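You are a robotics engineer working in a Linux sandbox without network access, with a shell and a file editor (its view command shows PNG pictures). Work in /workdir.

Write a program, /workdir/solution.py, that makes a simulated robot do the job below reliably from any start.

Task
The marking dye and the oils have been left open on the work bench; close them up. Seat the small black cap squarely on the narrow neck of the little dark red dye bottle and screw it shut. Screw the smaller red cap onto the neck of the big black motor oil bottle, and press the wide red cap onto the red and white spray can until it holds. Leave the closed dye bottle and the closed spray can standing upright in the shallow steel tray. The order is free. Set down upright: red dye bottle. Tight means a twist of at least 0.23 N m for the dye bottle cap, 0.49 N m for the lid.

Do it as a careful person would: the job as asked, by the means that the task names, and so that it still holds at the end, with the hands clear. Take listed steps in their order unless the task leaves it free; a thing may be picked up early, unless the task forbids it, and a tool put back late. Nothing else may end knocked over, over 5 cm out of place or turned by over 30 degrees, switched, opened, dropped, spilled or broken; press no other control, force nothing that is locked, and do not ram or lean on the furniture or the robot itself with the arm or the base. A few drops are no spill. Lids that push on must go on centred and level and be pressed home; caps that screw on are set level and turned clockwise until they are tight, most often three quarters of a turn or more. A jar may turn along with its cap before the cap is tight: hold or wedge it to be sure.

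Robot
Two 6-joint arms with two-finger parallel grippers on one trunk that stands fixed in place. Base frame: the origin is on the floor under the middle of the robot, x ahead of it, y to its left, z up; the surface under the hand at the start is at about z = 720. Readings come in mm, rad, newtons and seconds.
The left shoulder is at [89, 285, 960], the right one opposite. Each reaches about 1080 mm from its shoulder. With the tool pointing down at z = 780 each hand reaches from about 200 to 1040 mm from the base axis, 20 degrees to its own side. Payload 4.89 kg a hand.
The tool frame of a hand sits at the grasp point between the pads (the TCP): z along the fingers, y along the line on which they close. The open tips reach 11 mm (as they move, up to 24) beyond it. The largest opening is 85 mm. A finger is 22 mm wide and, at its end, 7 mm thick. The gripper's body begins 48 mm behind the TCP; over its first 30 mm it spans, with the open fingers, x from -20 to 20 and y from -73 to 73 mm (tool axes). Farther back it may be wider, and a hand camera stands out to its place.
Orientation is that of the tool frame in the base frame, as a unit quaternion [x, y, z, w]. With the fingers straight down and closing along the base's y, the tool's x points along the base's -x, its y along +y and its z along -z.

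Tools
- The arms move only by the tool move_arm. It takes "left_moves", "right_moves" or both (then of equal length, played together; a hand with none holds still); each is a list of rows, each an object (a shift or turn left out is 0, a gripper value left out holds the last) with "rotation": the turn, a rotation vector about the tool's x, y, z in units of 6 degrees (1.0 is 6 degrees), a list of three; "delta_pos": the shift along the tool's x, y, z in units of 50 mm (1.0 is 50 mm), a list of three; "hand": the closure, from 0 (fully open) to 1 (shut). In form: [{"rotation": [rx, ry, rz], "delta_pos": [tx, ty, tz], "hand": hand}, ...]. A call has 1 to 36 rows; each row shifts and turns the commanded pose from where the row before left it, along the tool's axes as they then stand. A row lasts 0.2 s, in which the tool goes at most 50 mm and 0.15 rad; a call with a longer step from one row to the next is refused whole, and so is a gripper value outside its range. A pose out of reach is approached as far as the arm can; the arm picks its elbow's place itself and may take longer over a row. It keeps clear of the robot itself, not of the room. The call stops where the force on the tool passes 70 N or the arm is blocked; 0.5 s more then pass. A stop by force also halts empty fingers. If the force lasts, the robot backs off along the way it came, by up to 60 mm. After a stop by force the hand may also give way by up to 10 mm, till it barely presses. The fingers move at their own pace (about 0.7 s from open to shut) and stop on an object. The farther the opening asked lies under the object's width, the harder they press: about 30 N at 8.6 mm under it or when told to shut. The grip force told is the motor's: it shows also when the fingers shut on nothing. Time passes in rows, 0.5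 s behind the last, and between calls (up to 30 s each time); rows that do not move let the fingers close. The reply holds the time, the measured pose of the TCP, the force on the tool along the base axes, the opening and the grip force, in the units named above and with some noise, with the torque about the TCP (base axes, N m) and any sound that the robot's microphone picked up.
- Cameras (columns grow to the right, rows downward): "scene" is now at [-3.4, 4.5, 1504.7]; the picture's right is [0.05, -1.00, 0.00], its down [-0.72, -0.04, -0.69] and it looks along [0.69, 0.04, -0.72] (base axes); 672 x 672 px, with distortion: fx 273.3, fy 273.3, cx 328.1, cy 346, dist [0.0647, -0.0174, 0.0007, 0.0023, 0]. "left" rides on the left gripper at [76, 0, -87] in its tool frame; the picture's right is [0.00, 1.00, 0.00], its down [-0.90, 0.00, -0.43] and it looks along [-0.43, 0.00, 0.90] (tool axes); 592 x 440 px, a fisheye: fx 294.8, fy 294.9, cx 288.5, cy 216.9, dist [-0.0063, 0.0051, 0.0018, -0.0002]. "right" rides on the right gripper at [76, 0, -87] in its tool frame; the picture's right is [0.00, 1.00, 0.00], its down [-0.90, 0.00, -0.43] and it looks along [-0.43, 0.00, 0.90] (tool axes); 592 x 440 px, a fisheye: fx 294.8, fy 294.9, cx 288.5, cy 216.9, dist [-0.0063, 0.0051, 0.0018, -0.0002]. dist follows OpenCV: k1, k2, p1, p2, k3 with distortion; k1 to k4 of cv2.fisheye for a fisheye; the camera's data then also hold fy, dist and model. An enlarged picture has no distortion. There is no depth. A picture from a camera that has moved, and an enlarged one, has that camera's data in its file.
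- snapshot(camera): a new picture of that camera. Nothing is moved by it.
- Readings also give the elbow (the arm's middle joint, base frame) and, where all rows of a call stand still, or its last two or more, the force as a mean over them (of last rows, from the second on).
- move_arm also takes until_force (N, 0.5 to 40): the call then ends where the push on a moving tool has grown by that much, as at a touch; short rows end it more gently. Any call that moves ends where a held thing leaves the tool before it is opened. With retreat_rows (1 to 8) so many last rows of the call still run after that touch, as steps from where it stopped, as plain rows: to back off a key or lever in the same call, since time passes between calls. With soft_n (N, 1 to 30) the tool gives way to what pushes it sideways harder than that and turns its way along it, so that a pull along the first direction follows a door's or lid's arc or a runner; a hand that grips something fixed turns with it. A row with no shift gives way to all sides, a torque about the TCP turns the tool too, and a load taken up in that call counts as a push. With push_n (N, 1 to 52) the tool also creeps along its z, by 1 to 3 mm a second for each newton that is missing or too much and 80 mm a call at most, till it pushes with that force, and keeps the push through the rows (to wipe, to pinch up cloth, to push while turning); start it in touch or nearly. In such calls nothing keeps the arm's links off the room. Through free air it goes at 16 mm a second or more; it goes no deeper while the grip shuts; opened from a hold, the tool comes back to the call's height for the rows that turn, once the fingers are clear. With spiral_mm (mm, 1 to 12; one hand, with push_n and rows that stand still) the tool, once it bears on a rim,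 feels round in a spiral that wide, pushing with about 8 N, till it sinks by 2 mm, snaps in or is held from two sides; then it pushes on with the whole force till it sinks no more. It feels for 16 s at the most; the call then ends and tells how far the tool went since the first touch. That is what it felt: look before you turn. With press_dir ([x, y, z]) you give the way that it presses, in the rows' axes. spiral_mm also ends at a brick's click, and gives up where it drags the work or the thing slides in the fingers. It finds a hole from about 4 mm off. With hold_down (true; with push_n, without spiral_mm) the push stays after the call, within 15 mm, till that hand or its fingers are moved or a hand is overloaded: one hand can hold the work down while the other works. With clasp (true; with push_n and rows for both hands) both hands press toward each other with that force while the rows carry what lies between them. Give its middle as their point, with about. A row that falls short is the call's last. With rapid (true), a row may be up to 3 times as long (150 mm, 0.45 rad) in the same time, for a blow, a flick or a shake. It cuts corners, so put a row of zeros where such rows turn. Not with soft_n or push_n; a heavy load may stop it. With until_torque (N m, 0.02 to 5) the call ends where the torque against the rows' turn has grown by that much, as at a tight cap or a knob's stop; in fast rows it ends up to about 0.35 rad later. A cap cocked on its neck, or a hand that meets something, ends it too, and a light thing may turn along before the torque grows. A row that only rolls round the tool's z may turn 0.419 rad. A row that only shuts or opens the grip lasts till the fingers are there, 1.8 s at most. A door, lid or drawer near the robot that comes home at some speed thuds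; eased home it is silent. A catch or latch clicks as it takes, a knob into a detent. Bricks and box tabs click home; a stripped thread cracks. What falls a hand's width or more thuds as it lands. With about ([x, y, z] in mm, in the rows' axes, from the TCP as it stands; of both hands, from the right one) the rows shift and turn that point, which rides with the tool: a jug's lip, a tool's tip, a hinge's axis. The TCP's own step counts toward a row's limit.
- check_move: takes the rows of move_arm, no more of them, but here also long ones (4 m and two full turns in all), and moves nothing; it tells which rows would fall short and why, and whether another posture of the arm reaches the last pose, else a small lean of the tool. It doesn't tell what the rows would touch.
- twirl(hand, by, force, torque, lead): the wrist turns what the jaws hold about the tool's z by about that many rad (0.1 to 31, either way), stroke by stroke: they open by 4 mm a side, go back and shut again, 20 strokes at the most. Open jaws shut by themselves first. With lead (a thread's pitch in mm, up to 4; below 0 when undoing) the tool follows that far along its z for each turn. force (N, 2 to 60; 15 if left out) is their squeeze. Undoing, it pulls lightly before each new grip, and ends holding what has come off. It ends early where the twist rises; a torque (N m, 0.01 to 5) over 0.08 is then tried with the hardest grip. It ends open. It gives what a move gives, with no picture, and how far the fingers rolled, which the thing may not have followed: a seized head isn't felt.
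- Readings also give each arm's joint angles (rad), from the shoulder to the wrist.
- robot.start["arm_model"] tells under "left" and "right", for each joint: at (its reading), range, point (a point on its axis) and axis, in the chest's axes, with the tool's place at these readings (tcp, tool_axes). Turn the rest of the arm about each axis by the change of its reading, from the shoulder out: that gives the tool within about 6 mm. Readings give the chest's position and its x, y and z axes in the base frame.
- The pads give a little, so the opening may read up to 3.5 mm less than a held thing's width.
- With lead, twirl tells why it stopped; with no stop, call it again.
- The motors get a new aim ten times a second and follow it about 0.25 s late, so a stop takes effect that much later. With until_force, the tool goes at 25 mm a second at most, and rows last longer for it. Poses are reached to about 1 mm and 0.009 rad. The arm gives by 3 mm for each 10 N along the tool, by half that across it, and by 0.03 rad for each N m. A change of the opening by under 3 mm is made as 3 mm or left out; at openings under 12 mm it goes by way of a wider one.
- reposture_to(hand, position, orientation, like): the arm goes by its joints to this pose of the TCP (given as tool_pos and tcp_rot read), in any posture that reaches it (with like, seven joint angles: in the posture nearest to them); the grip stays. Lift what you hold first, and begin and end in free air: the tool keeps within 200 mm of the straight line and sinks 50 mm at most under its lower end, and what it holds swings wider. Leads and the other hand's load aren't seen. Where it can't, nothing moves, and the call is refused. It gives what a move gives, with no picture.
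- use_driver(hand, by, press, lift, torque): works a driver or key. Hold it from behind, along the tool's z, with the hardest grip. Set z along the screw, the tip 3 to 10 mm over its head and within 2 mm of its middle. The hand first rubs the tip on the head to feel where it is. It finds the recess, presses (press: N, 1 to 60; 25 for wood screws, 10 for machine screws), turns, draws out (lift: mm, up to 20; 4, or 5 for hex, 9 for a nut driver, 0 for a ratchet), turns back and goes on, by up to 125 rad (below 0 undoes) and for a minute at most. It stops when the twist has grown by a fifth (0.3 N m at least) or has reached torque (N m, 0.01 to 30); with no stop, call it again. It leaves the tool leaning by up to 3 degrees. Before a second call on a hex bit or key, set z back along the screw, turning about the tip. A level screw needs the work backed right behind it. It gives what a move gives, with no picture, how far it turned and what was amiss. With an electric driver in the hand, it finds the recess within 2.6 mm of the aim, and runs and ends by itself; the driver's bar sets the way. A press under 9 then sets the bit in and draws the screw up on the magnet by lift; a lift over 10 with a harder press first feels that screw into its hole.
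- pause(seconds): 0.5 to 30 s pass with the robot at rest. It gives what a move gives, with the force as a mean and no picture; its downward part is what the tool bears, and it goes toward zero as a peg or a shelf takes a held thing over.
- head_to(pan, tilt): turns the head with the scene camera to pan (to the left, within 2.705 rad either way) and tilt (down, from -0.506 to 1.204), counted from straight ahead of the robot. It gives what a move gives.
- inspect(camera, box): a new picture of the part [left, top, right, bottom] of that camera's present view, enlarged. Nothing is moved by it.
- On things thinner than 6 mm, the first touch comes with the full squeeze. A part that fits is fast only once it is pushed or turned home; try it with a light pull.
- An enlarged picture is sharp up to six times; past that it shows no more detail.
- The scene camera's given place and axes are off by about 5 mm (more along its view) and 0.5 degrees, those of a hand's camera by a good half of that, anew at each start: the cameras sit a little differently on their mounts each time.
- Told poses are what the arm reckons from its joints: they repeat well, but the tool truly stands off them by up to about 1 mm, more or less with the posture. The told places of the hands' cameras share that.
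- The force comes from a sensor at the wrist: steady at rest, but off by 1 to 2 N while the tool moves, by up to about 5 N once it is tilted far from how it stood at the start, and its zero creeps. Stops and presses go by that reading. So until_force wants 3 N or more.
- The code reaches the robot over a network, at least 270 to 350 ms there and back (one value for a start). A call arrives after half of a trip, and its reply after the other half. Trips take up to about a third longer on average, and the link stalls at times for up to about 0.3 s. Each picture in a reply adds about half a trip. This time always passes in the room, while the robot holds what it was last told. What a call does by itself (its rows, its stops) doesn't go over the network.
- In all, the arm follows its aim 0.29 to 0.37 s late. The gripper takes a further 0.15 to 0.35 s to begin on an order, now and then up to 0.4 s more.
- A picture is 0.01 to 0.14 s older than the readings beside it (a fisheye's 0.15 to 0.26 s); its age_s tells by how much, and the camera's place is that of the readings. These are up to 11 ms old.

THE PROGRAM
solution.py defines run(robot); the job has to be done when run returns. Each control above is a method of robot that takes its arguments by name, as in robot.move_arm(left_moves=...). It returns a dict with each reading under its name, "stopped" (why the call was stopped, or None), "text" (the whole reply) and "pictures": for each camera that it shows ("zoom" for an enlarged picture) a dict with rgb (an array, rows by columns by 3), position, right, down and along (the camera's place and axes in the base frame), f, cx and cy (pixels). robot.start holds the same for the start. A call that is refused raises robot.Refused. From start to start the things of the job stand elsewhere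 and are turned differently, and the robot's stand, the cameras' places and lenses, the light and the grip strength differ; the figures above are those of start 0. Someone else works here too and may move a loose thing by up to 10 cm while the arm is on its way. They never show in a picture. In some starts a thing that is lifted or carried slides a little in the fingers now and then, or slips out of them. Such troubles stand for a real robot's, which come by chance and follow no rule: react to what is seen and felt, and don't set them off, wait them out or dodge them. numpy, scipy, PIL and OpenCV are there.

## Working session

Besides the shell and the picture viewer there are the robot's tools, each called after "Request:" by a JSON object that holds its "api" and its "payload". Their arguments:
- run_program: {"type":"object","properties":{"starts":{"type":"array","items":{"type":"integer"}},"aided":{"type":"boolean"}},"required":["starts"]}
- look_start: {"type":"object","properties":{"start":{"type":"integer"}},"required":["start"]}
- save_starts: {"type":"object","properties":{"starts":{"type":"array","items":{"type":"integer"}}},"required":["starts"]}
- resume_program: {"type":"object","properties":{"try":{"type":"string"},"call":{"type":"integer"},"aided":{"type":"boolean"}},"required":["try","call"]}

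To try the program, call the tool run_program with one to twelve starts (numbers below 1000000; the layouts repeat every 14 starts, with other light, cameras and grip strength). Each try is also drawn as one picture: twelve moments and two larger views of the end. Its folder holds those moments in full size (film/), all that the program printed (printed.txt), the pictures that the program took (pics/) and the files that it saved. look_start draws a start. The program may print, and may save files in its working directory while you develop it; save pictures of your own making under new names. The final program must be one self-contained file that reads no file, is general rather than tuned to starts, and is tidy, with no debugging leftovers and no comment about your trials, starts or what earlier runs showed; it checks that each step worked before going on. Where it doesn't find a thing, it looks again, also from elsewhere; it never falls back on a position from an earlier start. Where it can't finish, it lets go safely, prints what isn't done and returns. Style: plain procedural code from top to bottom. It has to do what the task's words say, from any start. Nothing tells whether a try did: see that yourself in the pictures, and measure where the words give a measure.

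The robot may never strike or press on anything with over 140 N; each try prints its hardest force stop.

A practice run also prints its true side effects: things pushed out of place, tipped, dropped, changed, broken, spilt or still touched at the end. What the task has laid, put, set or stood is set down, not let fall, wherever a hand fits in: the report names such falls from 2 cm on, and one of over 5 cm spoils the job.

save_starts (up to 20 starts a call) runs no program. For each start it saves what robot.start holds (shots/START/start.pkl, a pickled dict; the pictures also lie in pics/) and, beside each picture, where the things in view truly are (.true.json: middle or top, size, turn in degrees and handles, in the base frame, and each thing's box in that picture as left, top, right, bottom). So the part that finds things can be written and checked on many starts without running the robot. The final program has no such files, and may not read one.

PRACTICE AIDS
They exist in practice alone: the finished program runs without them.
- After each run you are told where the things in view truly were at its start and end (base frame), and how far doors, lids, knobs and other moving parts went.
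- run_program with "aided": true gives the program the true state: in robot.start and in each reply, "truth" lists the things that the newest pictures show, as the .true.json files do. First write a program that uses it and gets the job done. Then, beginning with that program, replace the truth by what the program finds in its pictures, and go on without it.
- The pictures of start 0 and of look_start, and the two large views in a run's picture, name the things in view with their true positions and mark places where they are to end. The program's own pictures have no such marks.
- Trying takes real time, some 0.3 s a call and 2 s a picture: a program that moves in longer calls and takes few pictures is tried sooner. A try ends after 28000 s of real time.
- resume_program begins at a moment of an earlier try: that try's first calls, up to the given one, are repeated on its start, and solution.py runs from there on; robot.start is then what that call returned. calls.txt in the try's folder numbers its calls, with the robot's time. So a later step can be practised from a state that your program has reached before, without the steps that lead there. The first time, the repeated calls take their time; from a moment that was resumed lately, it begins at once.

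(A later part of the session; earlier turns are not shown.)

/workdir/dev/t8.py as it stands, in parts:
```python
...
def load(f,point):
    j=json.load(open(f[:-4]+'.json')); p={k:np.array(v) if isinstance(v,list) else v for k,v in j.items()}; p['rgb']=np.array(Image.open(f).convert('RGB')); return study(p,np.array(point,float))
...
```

View /workdir/runs/040_start208/film.png

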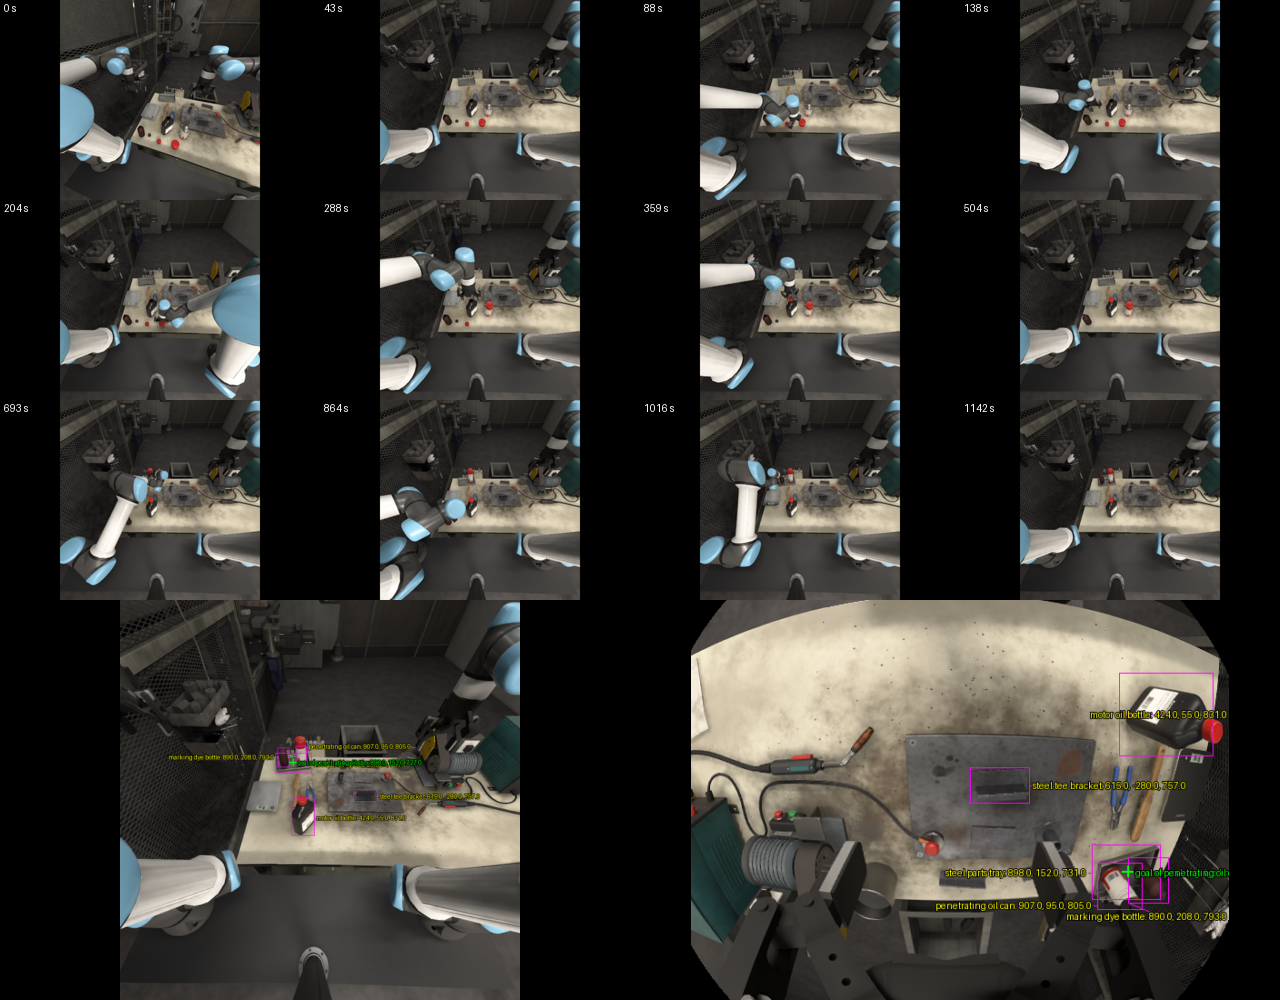

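```bash
cd /workdir && cat src/f_job.py
```

```text
# ---------------------------------------------------------------- gripping

def grip_at(pose, name):
    """How a hand at that pose holds the thing: its foot and the balls that cover it, in the tool's axes."""
    axes, radius = tool_axes(pose), WIDTH[name] / 2
    foot = axes.T @ (foot_of(name) - pose[:3]) * [1, 0, 1]
    heights = np.linspace(radius * 0.6, max(BULK[name][-1][0] - radius * 0.6, radius * 0.6), 5)
    load = [(*(foot + z * axes[2]), radius + 2) for z in heights]
    return {'name': name, 'foot': foot, 'height': pose[2] - BENCH, 'yaw': pose[3], 'tilt': pose[4], 'load': load}


def body_grip(name, height, tilt):
    """The grip on the upright bottle or can at that height and tilt."""
    return grip_at(fan(foot_of(name, height), [tilt], (0, 0, 7))[0], name)


def pose_with(grip, foot, yaw):
    """The pose that brings the foot of the gripped thing to that point."""
    pose = np.array([*foot, yaw, grip['tilt']])
    pose[:3] -= tool_axes(pose) @ grip['foot']
    return pose


def foot_in(hand, grip):
    return reading(hand, 'tool_pos') + measured_axes(hand) @ grip['foot']


def settled(hand, what):
    call('pause', seconds=0.6)
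    return reading(hand, what)


def is_gripping(hand, name):
    """Whether the fingers press on something as wide as that thing; the can's thin cap gives a little."""
    short = WIDTH[name] - settled(hand, 'gripper_width')
    return -3 < short < (11 if name == 'can cap' else 5) and reading(hand, 'grip_force') > 3


def close_on(hand, name, opening=0.0):
    set_opening(hand, opening)
    return is_gripping(hand, name)


def note_grip(hand, grip):
    """From here on the thing goes with the hand that has closed on it."""
    state['held'] = (hand, grip, foot_of(grip['name']))
    state['fallen'].discard(grip['name'])
    del state['places'][grip['name']]


def check_grip(hand, grip):
    if not is_gripping(hand, grip['name']):
        raise RuntimeError(f"the {grip['name']} has slipped")


def let_go(hand, opening, then):
    state['held'] = None
    set_opening(hand, opening)
    glide(hand, then, step=20.0)


# ---------------------------------------------------------------- putting a cap on

def cap_opening(cap):
    return min(85.0, WIDTH[cap] + 20)


def cap_grasps(hand, cap):
    poses = np.vstack([fan(foot_of(cap, TIP_HEIGHT[cap] + 7 + 10 * abs(np.sin(np.radians(tilt)))), [tilt],
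                           (0, 0, tip_reach(WIDTH[cap]) - 7)) for tilt in (0, -7, 7, -14, 14, -22, 22, -30, 30)])
    stages = [raised(poses, 70), raised(poses, 35), poses]
    return stages, merit(hand, stages, cap_opening(cap), [cap], alone=True)


def cap_seats(hand, grip, vessel):
    poses = np.array([pose_with(grip, foot_of(vessel, SEATED[vessel]), yaw) for yaw in YAWS])
    stages = [raised(poses, HEIGHT[vessel] - SEATED[vessel] + 35), poses]
    return stages, merit(hand, stages, cap_opening(vessel + ' cap'), [vessel], alone=True)


def hand_for_cap(vessel):
    cap, scores = vessel + ' cap', {}
    upright = {'foot': np.array([0, 0, tip_reach(WIDTH[cap]) + TIP_HEIGHT[cap]]), 'tilt': 0.0}
    for hand in SIDE:
        stages, gaps = cap_grasps(hand, cap)
        scores[hand] = min((gaps - 0.4 * np.abs(stages[0][:, 4])).max(), cap_seats(hand, upright, vessel)[1].max())
        scores[hand] -= 0.01 * np.linalg.norm(foot_of(vessel) - shoulder(hand))
    return max(scores, key=scores.get)


def pinch_cap(hand, cap):
    """Close on the cap, gently on the can's thin one; return whether it is held."""
    return close_on(hand, cap, WIDTH[cap] - 6 if cap == 'can cap' else 0)


def pick_cap(hand, cap):
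    set_opening(hand, cap_opening(cap))
    locate(hand, cap)
    stages, gaps = cap_grasps(hand, cap)
    above, _, grasp = go_to_best(hand, stages, gaps, 0.4 * np.abs(stages[0][:, 4]))
    confirm(hand, cap)
    glide(hand, raised(grasp, HEIGHT[cap] + 4), step=20.0)
    blocked = feel(hand, grasp, 6.0) and pose_of(hand)[2] > grasp[2] + 2.5
    if blocked or not pinch_cap(hand, cap):
        let_go(hand, cap_opening(cap), above)
        raise RuntimeError(f'the {cap} was missed')
    grip = grip_at(pose_of(hand), cap)
    note_grip(hand, grip)
    glide(hand, above, step=10.0)
    check_grip(hand, grip)
    return grip


def force_after_rise(hand, by):
    """Draw the hand up a little and read the upward force; readings after like moves compare best."""
    play(hand, [{'delta_pos': (measured_axes(hand)[2] * by / 4 / 50).tolist()}] * 4)
    return settled(hand, 'ft_force')[2]


def holds_in_pull(hand, free):
    """Draw the cap up a little; if it takes up the vessel's weight, set it back and return True."""
    pull = free - force_after_rise(hand, 0.3 * (settled(hand, 'ft_force')[2] - free) + 4.5)
    if pull > 0.7:
        pull = np.median([pull, free - force_after_rise(hand, 1.5), free - force_after_rise(hand, 1.5)])
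    if pull > 1.2:
        feel(hand, raised(pose_of(hand), -14), pull + 3, step=2.0)
    return pull > 1.2


def press_home(hand, free):
    """Press the cap on the can, harder if need be; return whether it holds."""
    set_opening(hand, 0)
    for force in (24.0, 34.0):
        play(hand, [{}] * 10, push_n=force, press_dir=(-measured_axes(hand)[2]).tolist())
        if holds_in_pull(hand, free):
            return True
    return False


def lower_cap(hand, grip, vessel, yaw, offset, hover):
    """Lower the cap, offset from the vessel's middle, until it touches."""
    settle(hand, pose_with(grip, foot_of(vessel, hover) + [*offset, 0.0], yaw))
    check_grip(hand, grip)
    if not feel(hand, pose_with(grip, foot_of(vessel, SEATED[vessel] - 20) + [*offset, 0.0], yaw), 4.0, step=1.6):
        raise RuntimeError(f'the cap did not meet the {vessel}')


def find_neck(hand, grip, vessel, yaw, free):
    """Try the likeliest spots on the bottle's mouth until the cap sinks over the neck or holds on it.

    The cap may have slid along the fingers, so the first touch is off centre, to learn the mouth's height.
    """
    offsets = grid(3.6, 0.3)
    chance = np.exp(-(offsets ** 2).sum(axis=1) / 2.6)
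    offset, hover, touches = 2.8 * tool_axes(pose_of(hand))[:2, 1], HEIGHT[vessel] + 14, []
    for _ in range(25):
        lower_cap(hand, grip, vessel, yaw, offset, hover)
        *tried, height = foot_in(hand, grip) - foot_of(vessel)
        if (touches and height < min(*touches[-2:], HEIGHT[vessel] + 4) - 10) or holds_in_pull(hand, free):
            return True
        touches.append(height)
        chance *= 0.1 + ramp(np.linalg.norm(offsets - tried, axis=1), 0.5, 1.3)
        offset, hover = offsets[chance.argmax()], max(height, HEIGHT[vessel]) + 4
        glide(hand, raised(pose_of(hand), foot_of(vessel, hover)[2] - foot_in(hand, grip)[2]), step=15.0)
    return False


def seat_cap(hand, grip, vessel):
    """Bring the cap over the vessel and get it on; return the pose to withdraw to."""
    if not is_still_there(hand, vessel, grip['load']):
        locate(hand, vessel, grip['load'])
    stages, gaps = cap_seats(hand, grip, vessel)
    above, _ = go_to_best(hand, stages, gaps, 0.06 * np.abs(wrapped(stages[0][:, 3] - grip['yaw'])), grip['load'])
    free = np.mean([force_after_rise(hand, 1.5) for _ in range(3)])
    if vessel == 'can':
        lower_cap(hand, grip, vessel, above[3], (0.0, 0.0), HEIGHT[vessel] + 14)
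        on_nozzle = foot_in(hand, grip)[2] > BENCH + HEIGHT[vessel] - 5
        seated = not on_nozzle and press_home(hand, free)
    else:
        seated = find_neck(hand, grip, vessel, above[3], free)
    if not seated:
        glide(hand, above, step=15.0)
        raise RuntimeError(f'the cap would not go on the {vessel}')
    state['places'][vessel][:2] = foot_in(hand, grip)[:2]
    return above


def put_cap_on(vessel):
    hand, cap = hand_for_cap(vessel), vessel + ' cap'
    park(OTHER[hand])
    locate(hand, vessel)
    above = seat_cap(hand, pick_cap(hand, cap), vessel)
    state['closed'].add(vessel)
    let_go(hand, cap_opening(cap), above)


# ---------------------------------------------------------------- screwing a cap tight

def side_grasps(hand, name, heights, tilts):
    """Ways to take a bottle or the can by its body, with their gaps."""
    if name == 'oil':
        yaws = place_of(name)[2] + np.arange(-360.0, 361.0, 180.0)
        poses = np.array([[*foot_of(name, z), yaw, tilt] for yaw in yaws for tilt in tilts for z in heights])
        poses[:, :2] -= 36.0 * unit(tool_axes(poses)[:, :2, 2])
    else:
        poses = np.vstack([fan(foot_of(name, z), tilts, (0, 0, 7)) for z in heights])
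    stages = [backed(poses, 70.0), backed(poses, 35.0), poses]
    return stages, merit(hand, stages, 85.0, [name], alone=True)


def take_hold(hand, name, stages):
    blocked = feel(hand, stages[-1], 6.0, step=5.0) and np.linalg.norm((pose_of(hand) - stages[-1])[:3]) > 8
    if blocked or not close_on(hand, name):
        let_go(hand, 85, stages[0])
        raise RuntimeError(f'the {name} was missed')


def tightening_plans(vessel):
    """Pairs of hands at work, best first: (score, turning hand, its first pose, its stroke, the other's stages)."""
    cap, plans = vessel + ' cap', []
    turns = fan(foot_of(vessel, SEATED[vessel] + TIP_HEIGHT[cap]), [0], (0, 0, tip_reach(WIDTH[cap])))
    for hand, helper in OTHER.items():
        room = merit(hand, [turns, raised(turns, 45)], WIDTH[cap] + 14, [vessel], alone=True)
        centres, radii, _ = arm_balls(hand, turns, WIDTH[cap] + 14)
        stages, gaps = side_grasps(helper, vessel, *HOLDS[vessel])
        for k in np.flatnonzero(gaps > max(NARROW, gaps.max() - 15)):
            theirs, their_radii, _ = arm_balls(helper, np.array([stages[0][k], stages[2][k]]), 85.0)
            free = np.minimum(room, gap_between(centres, radii, np.vstack(theirs), np.tile(their_radii, 2)))
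            for count in (5, 10, 15, 28):
                least = np.lib.stride_tricks.sliding_window_view(free, count + 1).min(axis=1)
                gap, first = min(gaps[k], least.max()), turns[least.argmax() + count]
                if gap > NARROW:
                    plans.append((gap + 0.25 * count, hand, first, 10.0 * count, [poses[k] for poses in stages]))
    return sorted(plans, key=lambda plan: -plan[0])


def workable_plan(vessel):
    plans = tightening_plans(vessel)
    for _, hand, first, stroke, stages in plans[:4] + plans[4:100:6]:
        if route(OTHER[hand], stages[0], PARKED[OTHER[hand]], other_pose=first)[0] > NARROW:
            return hand, first, stroke, stages
    raise RuntimeError(f'there is no room for both hands at the {vessel} bottle')


def roll(hand, by, pace, **options):
    """Turn clockwise about the fingers, following the thread; return the angle turned and any stop."""
    start, count = pose_of(hand)[3], int(np.ceil(by / pace))
    row = {'rotation': [0, 0, by / count / 6], 'delta_pos': [0, 0, by / count / 360 * THREAD_PITCH / 50]}
    stopped = play(hand, [row] * count, **options)
    return start - pose_of(hand)[3], stopped


def turn_until_tight(hand, vessel, first, stroke, slack):
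    """Turn the gripped cap stroke by stroke, in small steps once it is snug; return the greatest twist."""
    cap, turned, twist, snug = vessel + ' cap', 0.0, 0.0, False
    for _ in range(60):
        left = stroke - (first[3] - pose_of(hand)[3])
        if left < 8:
            set_opening(hand, WIDTH[cap] + 14)
            glide(hand, np.append(pose_of(hand)[:3], first[3:]))
            if not close_on(hand, cap):
                break
        elif snug:
            turned += roll(hand, 4.0, 2.0)[0]
            twist = max(twist, settled(hand, 'torque')[2] - slack)
        else:
            angle, snug = roll(hand, left, 5.0, until_torque=0.12)
            turned += angle
        if twist > 1.45 * TIGHT[vessel] or turned > 720:
            break
    return twist


def screw_tight(vessel):
    def room():
        return max([plan[0] for plan in tightening_plans(vessel)], default=0.0)
    cap, opening = vessel + ' cap', WIDTH[vessel + ' cap'] + 14
    if vessel == 'dye' and room() < 12:
        move_aside(vessel, room)
    measure(workable_plan(vessel)[0], vessel)
    hand, first, stroke, stages = workable_plan(vessel)
    helper = OTHER[hand]
    park(helper)
    set_opening(hand, opening)
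    travel(hand, raised(first, 45))
    confirm(hand, vessel)
    if feel(hand, first, 5.0) or not close_on(hand, cap):
        let_go(hand, opening, raised(first, 45))
        raise RuntimeError(f'the {cap} was missed')
    slack = settled(hand, 'torque')[2]
    try:
        set_opening(helper, 85)
        travel(helper, stages[0])
        take_hold(helper, vessel, stages)
        twist = turn_until_tight(hand, vessel, first, stroke, slack)
        set_opening(hand, opening)
        let_go(helper, 85, stages[0])
        park(helper)
    finally:
        let_go(hand, opening, raised(pose_of(hand), 45))
    if twist < 1.2 * TIGHT[vessel]:
        raise RuntimeError(f'the {cap} took a twist of only {twist:.2f} N m')


# ---------------------------------------------------------------- carrying

def set_downs(hand, grip, spots):
    poses = np.array([pose_with(grip, spot, yaw) for spot in spots for yaw in YAWS])
    stages, spared = [raised(poses, LIFT), poses, backed(poses, 35.0), backed(poses, 70.0)], ['tray', grip['name']]
    opening = min(85.0, WIDTH[grip['name']] + 14)
    return stages, np.minimum(merit(hand, stages, opening, spared, alone=True),
                              merit(hand, [poses], opening, spared, grip['load'], alone=True))


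def carrying_plan(hand, name, spots):
    """The roomiest way to take the thing to one of the spots, as (gap, height, tilt, yaw) of the grasp."""
    best, other_pose = (-np.inf, *CARRIES[name][0], 0.0), PARKED[OTHER[hand]]
    for rank, (height, tilt) in enumerate(CARRIES[name]):
        stages, gaps = side_grasps(hand, name, [height], [tilt])
        grip = body_grip(name, height, tilt)
        downs, down_gaps = set_downs(hand, grip, spots)
        pairs = np.minimum.outer(gaps, down_gaps) - 0.01 * np.abs(np.subtract.outer(stages[0][:, 3], downs[0][:, 3]))
        take, put = np.unravel_index(pairs.argmax(), pairs.shape)
        gap = pairs[take, put]
        if gap - rank > max(best[0], 0):
            start = raised(stages[-1][take], LIFT)
            gap = min(gap, route(hand, downs[0][put], start, [name], grip['load'], other_pose)[0] + 3)
        best = max(best, (gap - rank, height, tilt, stages[0][take, 3]))
    return best


def red_strip(hand, grip, lowest):
    """How red the hand's camera sees a strip up the held thing's near side, one row for each mm."""
    foot, tcp = foot_in(hand, grip), reading(hand, 'tool_pos')
    picture = zoom(hand, tcp, 0.75)
    near = unit((picture['position'] - foot) * [1, 1, 0])
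    turn = np.linspace(-0.4, 0.4, 9)[:, None]
    arc = WIDTH[grip['name']] / 2 * (np.cos(turn) * near + np.sin(turn) * np.cross(UP, near))
    heights = np.arange(lowest, round(grip['height']) + 35)[:, None, None]
    return sample(picture['reddish'], pixels_of(picture, foot + arc + heights * UP))


def slide_in(hand, grip):
    """How far the bottle or the can seems to have slid down since the fingers closed, and whether that is plain."""
    misfits = cv2.matchTemplate(red_strip(hand, grip, -70), grip['strip'], cv2.TM_SQDIFF)[::-1, 0]
    return misfits.argmin(), misfits.min() < 0.55 * misfits[0]


def lift(hand, name):
    """Lift the bottle or the can a little at a time, looking whether it comes along; return its grip."""
    start, grip = pose_of(hand), grip_at(pose_of(hand), name)
    note_grip(hand, grip)
    grip['strip'] = red_strip(hand, grip, -10)
    for height in np.linspace(0, LIFT, 9)[1:]:
        glide(hand, raised(start, height), step=5.0)
        check_grip(hand, grip)
        slide, plain = slide_in(hand, grip)
        if plain and slide > 13:
            raise RuntimeError(f'the {name} has slid down in the fingers')
    return grip


def touch_down(hand, grip):
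    feel(hand, raised(pose_of(hand), BENCH - 25 - foot_in(hand, grip)[2]), 5.0)


def leave_standing(hand, grip):
    state['places'][grip['name']] = np.array([*foot_in(hand, grip)[:2], 0.0])
    let_go(hand, min(85.0, WIDTH[grip['name']] + 14), backed(pose_of(hand), 70.0))


def carry(hand, name, spots):
    """Take the dye bottle or the can by its body and stand it on one of the spots, the first if it can."""
    set_opening(hand, 85)
    measure(hand, name)
    _, height, tilt, yaw = carrying_plan(hand, name, spots)
    stages, gaps = side_grasps(hand, name, [height], [tilt])
    stages = go_to_best(hand, stages, gaps, 0.1 * np.abs(stages[0][:, 3] - yaw))
    confirm(hand, name)
    take_hold(hand, name, stages)
    grip = lift(hand, name)
    rank = np.repeat(np.arange(len(spots)), len(YAWS))
    above = go_to_best(hand, *set_downs(hand, grip, spots), 4.0 * rank, grip['load'])[0]
    check_grip(hand, grip)
    touch_down(hand, grip)
    if foot_in(hand, grip)[2] - slide_in(hand, grip)[0] > spots[0][2] + 10:
        glide(hand, above, step=10.0)
        raise RuntimeError(f'something is in the way under the {name}')
    leave_standing(hand, grip)
    confirm(hand, name)


def free_spots(name):
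    """The bare spots of the bench that no other thing stands near."""
    others = [(place, BULK[other][0]) for other, place in state['places'].items() if other != name]
    return [spot for spot in state['bare'] if all(prism_distance(spot, *other) > 55 for other in others)]


def move_aside(name, worth):
    """Stand the thing on a bare part of the bench where the next step is worth more than here."""
    places, home, spots = state['places'], place_of(name), []
    for spot in free_spots(name):
        places[name] = np.array([*spot[:2], 0.0])
        spots.append((worth() - 0.01 * np.linalg.norm(spot[:2] - home[:2]), spot))
    places[name] = home
    spots = [spot for value, spot in sorted(spots, key=lambda s: -s[0])[:4] if value > worth() + 3]
    if spots:
        gap, hand = max((carrying_plan(hand, name, spots)[0], hand) for hand in SIDE)
        if gap > NARROW:
            carry(hand, name, spots)


def landing_room(name, spot):
    return max(set_downs('left', body_grip(name, *way), [spot])[1].max() for way in CARRIES[name])


def tray_spot(name):
    """The end of the tray that has room for this thing and leaves the most for the other."""
    other, places, yaw = 'dye' if name == 'can' else 'can', state['places'], np.radians(place_of('tray')[2])
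    ends = [foot_of('tray', TRAY_FLOOR) + 58.0 * end * np.array([np.cos(yaw), np.sin(yaw), 0.0]) for end in (-1, 1)]
    home, rooms = place_of(name), []
    for spot, rest in (ends, ends[::-1]):
        rooms.append(landing_room(name, spot))
        if other in places and not in_tray(other):
            places[name] = np.array([*spot[:2], 0.0])
            rooms[-1] = min(rooms[-1], landing_room(other, rest))
            places[name] = home
    return ends[int(np.argmax(rooms))]


def stand_in_tray(name):
    def room():
        return carrying_plan('left', name, spots)[0]
    park('right')
    locate_tray()
    if in_tray(name):
        view_from('left', foot_of(name, 0.7 * HEIGHT[name]), (15, 0, -15), 260.0)
        confirm('left', name)
    else:
        spots = [tray_spot(name)]
        if room() < 8:
            move_aside(name, room)
        carry('left', name, spots)
        locate_tray()
    if not in_tray(name):
        raise RuntimeError(f'the {name} is not in the tray')
    state['stowed'].add(name)


# ---------------------------------------------------------------- righting what has fallen

def fallen_grasps(hand, name, height, tilt):
    """Ways to take the fallen thing so that the hand has that height and tilt on it once it is upright."""
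    yaw = place_of(name)[2]
    along = np.array([np.cos(np.radians(yaw)), np.sin(np.radians(yaw)), 0.0])
    point = foot_of(name, WIDTH[name] / 2) + (height - BULK['fallen ' + name][0][1]) * along
    yaws = wrapped(yaw + (180 if tilt > 0 else 0)) + np.array([-360, 0, 360])
    poses = backed(np.array([[*point, turn, tilt - 90 * np.sign(tilt)] for turn in yaws]), 7.0)
    stages = [raised(poses, LIFT + 80), raised(poses, 60), poses]
    return stages, merit(hand, stages, 85.0, [name, 'tray'], alone=True)


def stand_up(name):
    """Take the fallen bottle or can from above, swing it upright and stand it on a bare spot."""
    def room(plan):
        hand, height, tilt = plan
        return min(fallen_grasps(hand, name, height, tilt)[1].max(),
                   set_downs(hand, body_grip(name, height, tilt), spots)[1].max())
    spots = free_spots(name)
    if not spots:
        raise RuntimeError(f'there is no bare spot for the {name}')
    hand, height, tilt = max(((hand, *way) for way in RIGHTINGS[name] for hand in SIDE), key=room)
    set_opening(hand, 85)
    measure(hand, name)
    stages, grip = go_to_best(hand, *fallen_grasps(hand, name, height, tilt)), body_grip(name, height, tilt)
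    confirm(hand, name)
    glide(hand, stages[1], step=20.0)
    take_hold(hand, name, stages)
    note_grip(hand, grip)
    glide(hand, stages[0], step=10.0)
    check_grip(hand, grip)
    go_to_best(hand, *set_downs(hand, grip, spots), 0.0, grip['load'])
    check_grip(hand, grip)
    touch_down(hand, grip)
    leave_standing(hand, grip)
    confirm(hand, name)


def quarter_turns(hand, cap, spot):
    """Poses just above those that take the upturned cap, lay it on its side, take it anew and set it upright."""
    height, pinch = max(15.0, HEIGHT[cap] / 2), (0, 0, tip_reach(WIDTH[cap]) - 7)
    stages, radius = [], WIDTH[cap] / 2
    for z, tilt, end in ((height, 52, 0), (radius + 1, -38, 1), (radius + 1, 52, -1), (height, -38, 0)):
        poses = fan(spot + (z + 8) * UP, [tilt], pinch)
        poses[:, :2] += end * (height - HEIGHT[cap] / 2) * unit(tool_axes(poses)[:, :2, 0])
        stages.append(poses)
    stages = [raised(stages[0], 60), *stages, raised(stages[-1], 60)]
    return stages, merit(hand, stages + [(stages[2] + stages[3]) / 2], cap_opening(cap), [cap], alone=True)


def turn_over(cap):
    """Take the upturned cap to a bare spot and tip it upright there in two quarter turns."""
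    def room(plan):
        return min(cap_grasps(plan[0], cap)[1].max() + 10, quarter_turns(plan[0], cap, plan[1])[1].max())
    hand, spot = max(((hand, spot) for spot in [foot_of(cap)] + free_spots(cap) for hand in SIDE), key=room)
    park(OTHER[hand])
    grip = pick_cap(hand, cap)
    go_to_best(hand, *set_downs(hand, grip, [spot]), 0.0, grip['load'])
    touch_down(hand, grip)
    leave_standing(hand, grip)
    set_opening(hand, cap_opening(cap))
    _, *poses, away = go_to_best(hand, *quarter_turns(hand, cap, foot_of(cap)))
    for take, put in (poses[:2], poses[2:]):
        glide(hand, take, step=10.0, turn=5.0)
        feel(hand, raised(take, -8), 8.0, step=2.0)
        if not pinch_cap(hand, cap):
            let_go(hand, cap_opening(cap), raised(take, 60))
            raise RuntimeError(f'the {cap} was missed')
        glide(hand, raised(take, 20), raised(put, 20), step=10.0, turn=5.0)
        feel(hand, raised(put, -11), 8.0, step=2.0)
        let_go(hand, cap_opening(cap), put)
    glide(hand, away)
    if is_upturned(hand, cap):
        raise RuntimeError(f'the {cap} still lies open side up')


def undo_fall(name):
    """Stand the bottle or the can up if it lies, and turn its cap over if that has landed open side up."""
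    cap = name + ' cap'
    if name in state['fallen']:
        stand_up(name)
    if cap in state['dropped'] and name not in state['closed']:
        hand = hand_for_cap(name)
        park(OTHER[hand])
        if is_upturned(hand, cap):
            turn_over(cap)


# ---------------------------------------------------------------- the job

def recover():
    """Put down whatever a hand still holds, then open and withdraw both hands."""
    if state['held']:
        hand, grip, home = state['held']
        if is_gripping(hand, grip['name']) and np.linalg.norm((foot_in(hand, grip) - home)[:2]) > 10:
            stages, gaps = set_downs(hand, grip, [home] + free_spots(grip['name']))
            distance = np.linalg.norm(stages[0][:, :2] - home[:2], axis=1)
            attempt(go_to_best, hand, stages, gaps, 0.1 * distance, grip['load'])
        if reading(hand, 'gripper_width') > 10 and reading(hand, 'grip_force') > 3:
            touch_down(hand, grip)
            leave_standing(hand, grip)
        else:
            state['dropped'].add(grip['name'])
            state['places'][grip['name']] = np.array([*foot_in(hand, grip)[:2], 0.0])
            let_go(hand, 85, backed(pose_of(hand), 50.0))
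    for hand in SIDE:
        set_opening(hand, 85)
    for hand in sorted(SIDE, key=lambda hand: -abs(pose_of(hand)[4])):
        park(hand)


def note_bare_spots():
    """The things of the job stand on a bare strip of the bench, which runs on to the right shoulder."""
    feet = np.array([place for name, place in state['places'].items() if name != 'tray'])
    state['bare'] = [np.array([x, y, BENCH]) for x in np.linspace(feet[:, 0].min() + 10, feet[:, 0].max() - 10, 3)
                     for y in np.arange(feet[:, 1].max() - 20, shoulder('right')[1], -50.0)]


def persevere(step, name):
    """Look the bench over and do the step, afresh after each mishap; return whether it was done."""
    for _ in range(8):
        attempt(survey)
        if not state['bare'] and len(state['places']) > 3:
            note_bare_spots()
        if attempt(undo_fall, name) and attempt(step, name):
            return True
        attempt(recover)
    return False


def run(robot):
    state.update(robot=robot, reply=robot.start, places={}, bare=[], held=None)
    state.update(closed=set(), stowed=set(), fallen=set(), dropped=set())
    call('head_to', pan=0.0, tilt=0.95)
    state['lenses'] = {**robot.start['pictures'], 'scene': call('snapshot', camera='scene')['pictures']['scene']}
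    steps = [('press the cap on the spray can', put_cap_on, 'can'),
             ('set the cap on the oil bottle', put_cap_on, 'oil'),
             ('set the cap on the dye bottle', put_cap_on, 'dye'),
             ('stand the spray can in the tray', stand_in_tray, 'can'),
             ('screw the dye bottle shut', screw_tight, 'dye'),
             ('stand the dye bottle in the tray', stand_in_tray, 'dye'),
             ('screw the oil bottle shut', screw_tight, 'oil')]
    given_up = set()
    for words, step, name in steps:
        if name in given_up or not persevere(step, name):
            given_up.add(name)
            print('Not done:', words)
    attempt(recover)
```

```bash
cd /workdir && head -5 runs/040_start200/calls.txt | cut -c1-300; tail -60 runs/040_start200/calls.txt | cut -c1-200; cat dev/mont.py; cat dev/hook.py
```

```text
1 1.3 s head_to
2 1.6 s snapshot
3 2.1 s check_move
4 4.3 s move_arm
5 4.7 s check_move
557 1045.5 s inspect
558 1047.6 s move_arm
559 1048.0 s check_move
560 1048.3 s check_move
561 1052.3 s move_arm
562 1052.6 s inspect
563 1053.9 s check_move
564 1058.1 s move_arm
565 1058.5 s inspect
566 1059.5 s check_move
567 1059.8 s check_move
568 1064.4 s move_arm
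569 1064.8 s check_move
570 1066.0 s move_arm
571 1066.3 s inspect
572 1067.0 s check_move
573 1073.2 s move_arm
574 1073.6 s inspect
575 1076.0 s move_arm
576 1076.3 s check_move
577 1084.6 s move_arm
578 1086.2 s move_arm
579 1086.5 s inspect
580 1090.8 s move_arm
581 1093.3 s move_arm
582 1094.7 s pause
583 1096.2 s pause
584 1097.4 s move_arm
585 1097.7 s check_move
586 1103.3 s move_arm
587 1107.7 s move_arm
588 1110.2 s move_arm
589 1111.7 s pause
590 1123.6 s move_arm
591 1128.2 s move_arm
592 1130.6 s move_arm
593 1132.0 s pause
594 1133.4 s move_arm
595 1134.9 s pause
596 1136.3 s move_arm
597 1137.7 s pause
598 1139.2 s move_arm
599 1140.6 s pause
600 1142.0 s move_arm
601 1143.5 s pause
602 1144.9 s move_arm
603 1146.3 s pause
604 1147.9 s move_arm
605 1149.3 s pause
606 1150.9 s move_arm
607 1152.7 s move_arm
608 1154.9 s move_arm
609 1155.3 s check_move
610 1161.1 s move_arm
611 1162.3 s move_arm
612 1164.3 s move_arm
613 1166.1 s move_arm
614 1167.3 s move_arm
615 1167.6 s check_move
616 1175.3 s move_arm
import sys, cv2, numpy as np
# usage: mont.py out cols size gamma files...
out,cols,size,g=sys.argv[1],int(sys.argv[2]),int(sys.argv[3]),float(sys.argv[4])
ims=[]
for f in sys.argv[5:]:
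    im=cv2.imread(f); h,w=im.shape[:2]; s=size/max(h,w)
    im=cv2.resize(im,(int(w*s),int(h*s)),interpolation=cv2.INTER_AREA)
    im=(255*(im/255.)**g).astype(np.uint8)
    c=np.zeros((size,size,3),np.uint8); c[:im.shape[0],:im.shape[1]]=im
    cv2.putText(c,'/'.join(f.split('/')[-3:]).replace('pics/','').replace('.png','')[-28:],(4,14),0,0.45,(0,255,255),1); ims.append(c)
while len(ims)%cols: ims.append(np.zeros_like(ims[0]))
cv2.imwrite(out,np.vstack([np.hstack(ims[i:i+cols]) for i in range(0,len(ims),cols)]))


# ---- dev hooks
import builtins, pickle, time
_log = open('log.txt', 'w'); np.set_printoptions(precision=1, suppress=True, linewidth=200)
def log(*a): builtins.print('%4.0f' % state['reply']['time_s'], *a, file=_log, flush=True)
def print(*a): log('PRINT', *a); builtins.print(*a)
TRUE = {}
def key_of(t):
    if t['name'] == 'lid': return 'can cap' if max(t['size']) > 60 else 'oil cap'
    return {'dye bottle cap':'dye cap','marking dye bottle':'dye','motor oil bottle':'oil','steel parts tray':'tray','penetrating oil can':'can'}.get(t['name'])
_call = call
def call(control, **a):
    r = _call(control, **a)
    for t in r.get('truth') or []:
        k = key_of(t)
        if k and 'centre' in t:
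            if k in TRUE and np.linalg.norm(np.subtract(t['centre'][:2], TRUE[k]['centre'][:2])) > 8 and k in state['places'] and np.linalg.norm(state['places'][k][:2] - t['centre'][:2]) > 8 and k[:3] not in state['closed'] - {k}: log('MOVED', k, TRUE[k]['centre'], t['centre'], t['tilt'])
            TRUE[k] = t
    if control == 'move_arm' and 'out of reach' in r['text']: log('SHORT', [l for l in r['text'].split('\n') if 'out of reach' in l], r['left_joint angles'], r['right_joint angles'])
    if r.get('heard'): log('heard', r['heard'])
    if r.get('stopped') and not ('until_force' in a or 'until_torque' in a): log('STOP', r['stopped'][:100])
    if r.get('stopped') and 'left the tool' in r['stopped']: log('LEFT', r['stopped'][:100])
    return r
def hs(h): return '%s %s F%s w%.1f g%.0f' % (h[0], pose_of(h), reading(h, 'ft_force'), reading(h, 'gripper_width'), reading(h, 'grip_force'))
def wrap(name, after):
    f = globals()[name]
    def g(*a, **k):
        r = f(*a, **k); after(r, *a, **k); return r
    g.__name__ = name; globals()[name] = g
def err(n): return (state['places'][n][:2] - TRUE[n]['centre'][:2]) if n in TRUE and n in state['places'] else ''
SC = []
wrap('find', lambda r, p, look, spots, reach=32: SC.append('%s%s %.2f' % (look, '*' * (len(spots) > 1), r[0])))
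def sc(): s = ', '.join(SC); SC.clear(); return s
wrap('locate', lambda r, h, n, load=(): log('locate', h[0], n, state['places'][n], 'err', err(n), 'z%.0f' % pose_of(h)[2], sc()))
wrap('locate_tray', lambda r: log('tray', state['places']['tray'], 'err', err('tray'), sc()))
wrap('confirm', lambda r, h, n: log('confirm', max(sc().split(', ')[-4:])))
wrap('lower_cap', lambda r, h, g, v, *a: log('touch', v, foot_in(h, g) - foot_of(v) - [0, 0, SEATED[v]], 'tilt', TRUE[v + ' cap']['tilt'] if v + ' cap' in TRUE else ''))
wrap('survey', lambda r: log('survey', sc()))
wrap('feel', lambda r, h, goal, force, step=4.0: log('feel', r, hs(h), 'short %.1f' % np.linalg.norm(goal[:3] - pose_of(h)[:3])))
wrap('is_gripping', lambda r, h, n: log('grip', n, r, hs(h)))
_settled = settled
def settled(h, w):
    r = _settled(h, w); state['last'] = r; return r
RISES = []
wrap('force_after_rise', lambda r, h, by: RISES.append(r))
wrap('holds_in_pull', lambda r, h, free: (log('pull', r, '%.1f' % (free - RISES[-1]), free - np.array(RISES), hs(h)), RISES.clear()))
STRIP = []
def _strip(r, h, g, low):
    if low == -10: STRIP[:] = [r]
    else:
        m = cv2.matchTemplate(r, STRIP[0], cv2.TM_SQDIFF)[:, 0] / 9; log('strip', 60 - m.argmin(), '%.1f %.1f' % (m.min(), m[60]), hs(h))
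wrap('red_strip', _strip)
wrap('roll', lambda r, h, by, pace, **o: by > 5 and log('roll %.0f' % r[0], bool(r[1])))
wrap('turn_until_tight', lambda r, h, v, first, stroke, slack: log('twist %.2f' % r, v, 'slack %.2f' % slack, 'stroke', stroke, hs(h)))
wrap('attempt', lambda r, step, *a: (not r or step.__name__ not in ('survey', 'recover', 'measure', 'undo_fall', 'go_to_best')) and log('==', step.__name__, *a[:1], r, '' if r else sc()))
wrap('run', lambda r, robot: log('END', {k: (t['centre'], t['tilt']) for k, t in TRUE.items()}))
LAST = {}
_call2 = call
def call(control, **a):
    r = _call2(control, **a)
    if state.get('held') and r.get('truth'):
        hand, grip, _ = state['held']
        for t in r['truth']:
            if key_of(t) == grip['name'] and 'centre' in t:
                rel = measured_axes(hand).T @ (np.array(t['centre']) - reading(hand, 'tool_pos'))
                if LAST.get('g') is not grip: LAST.update(g=grip, rel=grip['foot'] + t['size'][2] / 2 * tool_axes(np.array([0, 0, 0, 0, grip['tilt']]))[2])
                if np.abs(rel - LAST['rel']).max() > 2.5:
                    log('SLID', grip['name'], rel - LAST['rel'], 'tilt', t['tilt'], hs(hand)); LAST.update(rel=rel)
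    return r
wrap('is_still_there', lambda r, h, n, load: log('glance', n, r, sc(), hs(h)))
wrap('is_upturned', lambda r, h, n: log('UPTURNED', n, r, sc(), TRUE[n]['tilt'] if n in TRUE else ''))
```

```bash
cd /workdir && cat src/e_look.py
```

```text
# ---------------------------------------------------------------- looking

def look_of(name):
    return ('fallen ' if name in state['fallen'] else 'closed ' if name in state['closed'] else '') + name


def place_of(name):
    if name not in state['places']:
        raise RuntimeError(f'the {name} has not been found')
    return state['places'][name]


def foot_of(name, height=0.0):
    return np.array([*place_of(name)[:2], BENCH + height])


def zoom(camera, point, spread):
    """A studied, enlarged picture about the point, reaching that many rad to each side."""
    lens = state['lenses'][camera]
    if camera == 'scene':
        ray = np.array([lens['right'], lens['down'], lens['along']]) @ (point - lens['position'])
    else:
        ray = CAMERA_AXES @ (measured_axes(camera).T @ (point - reading(camera, 'tool_pos')) - CAMERA_ON_TOOL)
    off = np.arctan2(np.hypot(ray[0], ray[1]), ray[2])
    middle = [lens['cx'], lens['cy']] + lens['f'] * (np.tan(off) if camera == 'scene' else off) * unit(ray[:2])
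    size = np.array(lens['rgb'].shape[1::-1])
    half = min(spread * lens['f'], size.min() / 2)
    middle = np.clip(middle, half, size - half)
    box = [int(edge) for edge in (*(middle - half), *(middle + half))]
    return study(dict(call('inspect', camera=camera, box=box)['pictures']['zoom']), point)


def view_from(hand, point, tilts, distance):
    """Bring the hand's camera that far from the point, facing it as steeply as it can."""
    poses = fan(point, tilts, CAMERA_ON_TOOL + distance * CAMERA_AXES[2])
    set_opening(hand, 85)
    go_to_best(hand, [poses], merit(hand, [poses], 85.0), -0.2 * poses[:, 4])


def views(with_head):
    """Pictures of the bench, each with the spots that it covers: from the head, then from either hand."""
    def spots(near, far, right, left):
        return [(x, y) for x in range(near, far, 64) for y in range(right, left, 64)]
    park('right')
    park('left')
    if with_head:
        yield zoom('scene', np.array([430.0, -20.0, 760.0]), 0.58), spots(190, 720, -460, 420)
        yield zoom('scene', np.array([850.0, 180.0, 720.0]), 0.3), spots(620, 1060, -10, 380)
    for hand, x, y in (('left', 350, 220), ('right', 350, -30), ('right', 350, -280), ('left', 810, 180)):
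        point = np.array([x, y, 780.0])
        view_from(hand, point, (25, 10, -5), 520.0)
        yield zoom(hand, point, 0.7), spots(x - 192, x + 257, y - 192, y + 193)
        park(hand)


def search(names, with_head):
    """Look for the things in one view after another; return those that turn up somewhere new."""
    places, missing, new = state['places'], list(names), []
    for picture, spots in views(with_head) if missing else ():
        for name in [name for name in missing if name != 'tray' or spots[0][0] > 600]:
            sure = 0.5 if name == 'tray' else 0.4
            if name in places:
                score, place = find(picture, look_of(name), [places[name][:2]], 20)
                if score > sure and np.linalg.norm(place[:2] - places[name][:2]) < 25:
                    missing.remove(name)
                    continue
            looks = ['closed ' + name, 'fallen ' + name] if name in state['closed'] else [name]
            matches = [(*find(picture, look, spots), look) for look in looks if look in LOOKS]
            score, place, look = max(matches, key=lambda match: match[0])
            if score > sure:
                places[name] = place
                state['fallen'] = state['fallen'] | {name} if 'fallen' in look else state['fallen'] - {name}
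                missing.remove(name)
                new.append(name)
        if not missing:
            break
    return new


def survey():
    """Find all that is still to be handled and measure what is new; search again for what was mistaken."""
    places = state['places']
    names = [name for name in ('oil', 'can', 'dye') if name not in state['stowed']]
    names += [name + ' cap' for name in names if name not in state['closed']] + ([] if state['stowed'] else ['tray'])
    for with_head in (True, False):
        near = [name for name in search(names, with_head) if name != 'tray' and places[name][0] < 700]
        names = [name for name in near if not attempt(measure, 'left' if places[name][1] > 0 else 'right', name)]


def poses_above(hand, name, load):
    """Poses at three heights that have the hand's camera straight above the thing, with their gaps."""
    poses = np.vstack([fan(foot_of(name, HEIGHT[name] + height), [0], CAMERA_ON_TOOL) for height in (190, 260, 340)])
    return poses, merit(hand, [poses], float(reading(hand, 'gripper_width')), (), load)


def locate(hand, name, load=()):
    """Measure the thing's place from straight above, and again with the hand turned round.

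    The error in the camera's mount turns with the hand and so drops out.
    """
    look = look_of(name)
    for _ in range(4):
        top = foot_of(name, WIDTH[name] if name in state['fallen'] else LOOKS[look]['rings'][0])
        poses, gaps = poses_above(hand, name, load)
        apart = np.abs(poses[:, None] - poses)
        first, second = np.nonzero((apart[..., 2] < 1) & (np.abs(apart[..., 3] - 135) <= 45))
        cost = 0.05 * (poses[first, 2] - apart[first, second, 3])
        seen, turns = [], []
        for pose in go_to_best(hand, [poses[first], poses[second]], np.minimum(gaps[first], gaps[second]), cost, load):
            travel(hand, pose, load)
            picture = zoom(hand, top, 0.42)
            score, place = find(picture, look, [top[:2]], 24)
            if score < 0.3:
                score, place = find(picture, look, top[:2] + grid(48, 48), 24)
                if score < 0.45:
                    raise RuntimeError(f'the {name} is not where it was')
            state['places'][name] = place = place if name in state['fallen'] else centre_of_rings(picture, look, place)
            if np.linalg.norm(place[:2] - top[:2]) > 20:
                break
            seen.append(place[0] + 1j * place[1])
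            turns.append(np.exp(1j * np.radians(pose[3])))
        else:
            centre = (seen[0] * turns[1] - seen[1] * turns[0]) / (turns[1] - turns[0])
            place[:2] = centre.real, centre.imag
            if np.linalg.norm(place[:2] - top[:2]) < 12:
                return
    raise RuntimeError(f'the {name} could not be measured')


def look_down(hand, name, load=()):
    """One picture from straight above the thing, and its best match there, as (picture, likeness, place)."""
    poses, gaps = poses_above(hand, name, load)
    go_to_best(hand, [poses], gaps, 0.05 * poses[:, 2], load)
    picture = zoom(hand, foot_of(name, LOOKS[name]['rings'][0]), 0.42)
    return (picture, *find(picture, name, [place_of(name)[:2]], 24))


def is_still_there(hand, name, load):
    _, score, place = look_down(hand, name, load)
    return score > 0.3 and np.linalg.norm((place - place_of(name))[:2]) < 10


def is_upturned(hand, cap):
    """Whether the cap shows its open side from above: a bright rim round a shaded inner wall."""
    picture, score, place = look_down(hand, cap)
    rings = level_rings(HEIGHT[cap], np.linspace(0.7, 0.94, 13) * WIDTH[cap] / 2)
    pixels = pixels_of(picture, rings + [*centre_of_rings(picture, cap, place)[:2], 0.0])
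    shades = np.log(np.median(sample(picture['rgb'].astype(np.float32), pixels)[..., 0], axis=1) + 2)
    return score > 0.3 and shades[-3:].mean() - shades[:7].mean() > 0.09


def measure(hand, name):
    """Clear the way and locate the thing with that hand, or with the other if it stands far over on its side."""
    looker = hand if SIDE[hand] * foot_of(name)[1] > -200 else OTHER[hand]
    park(OTHER[looker])
    locate(looker, name)
    park(OTHER[hand])


def locate_tray():
    """Measure the tray's place with the left hand's camera, allowing for what stands in it."""
    places, point = state['places'], foot_of('tray', 22)
    view_from('left', point, (15, 0, -15), 330.0)
    picture = zoom('left', point, 0.6)
    for name in filter(in_tray, ('can', 'dye')):
        height, radius = BULK[name][-1][0], WIDTH[name] / 2 + 3
        points, _ = outline(picture, [(0, radius), (height, radius)], places[name])
        hidden = pixels_of(picture, points + foot_of(name, -BENCH)).astype(np.int32)
        cv2.fillConvexPoly(picture['edges'], hidden, (0.0, 0.0, 0.4))
        cv2.fillConvexPoly(picture['steel'], hidden, 0.8)
    score, place = find(picture, 'tray', point[:2] + grid(64, 64), 40)
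    if score < 0.33:
        raise RuntimeError('the tray is not where it was')
    shift = place[:2] - places['tray'][:2]
    places['tray'] = place
    for name in state['stowed'] if np.linalg.norm(shift) > 15 else ():
        places[name][:2] += shift


def in_tray(name):
    places = state['places']
    return name in places and prism_distance(foot_of(name, -50), places['tray'], BULK['tray'][0]) < 8 - WIDTH[name] / 2


def confirm(hand, name):
    """Make sure that the thing is in its place just ahead of the hand, on the bench or on the tray's floor."""
    point = foot_of(name, 0.7 * (WIDTH if name in state['fallen'] else HEIGHT)[name])
    picture = zoom(hand, point, 0.7)
    levels = [dict(picture, position=picture['position'] - floor * UP) for floor in (-3.0, 0.0, TRAY_FLOOR, 7.0)]
    if max(find(level, look_of(name), [point[:2]], 4)[0] for level in levels) < 0.3:
        raise RuntimeError(f'the {name} is not where it should be')
```

```bash
cd /workdir && python - <<'E'
import glob,cv2,numpy as np,json
rows=[]
for d in sorted(glob.glob('runs/040_*')):
    fs=sorted(glob.glob(d+'/pics/*_zoom.png'))
    # last view of the tray by the left hand and last confirm of the oil
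    tray=[f for f in fs if json.load(open(f[:-3]+'json'))['position'][0]>560 and json.load(open(f[:-3]+'json'))['position'][2]<1200]
    rows.append((d,tray[-2],tray[-1],fs[-1]))
open('/tmp/a.txt','w').write(' '.join(' '.join(r[1:]) for r in rows[:6]))
open('/tmp/b.txt','w').write(' '.join(' '.join(r[1:]) for r in rows[6:]))
E
python dev/mont.py /tmp/m1.png 6 260 0.8 $(cat /tmp/a.txt); python dev/mont.py /tmp/m2.png 6 260 0.8 $(cat /tmp/b.txt)
```

```text
(no output)
```

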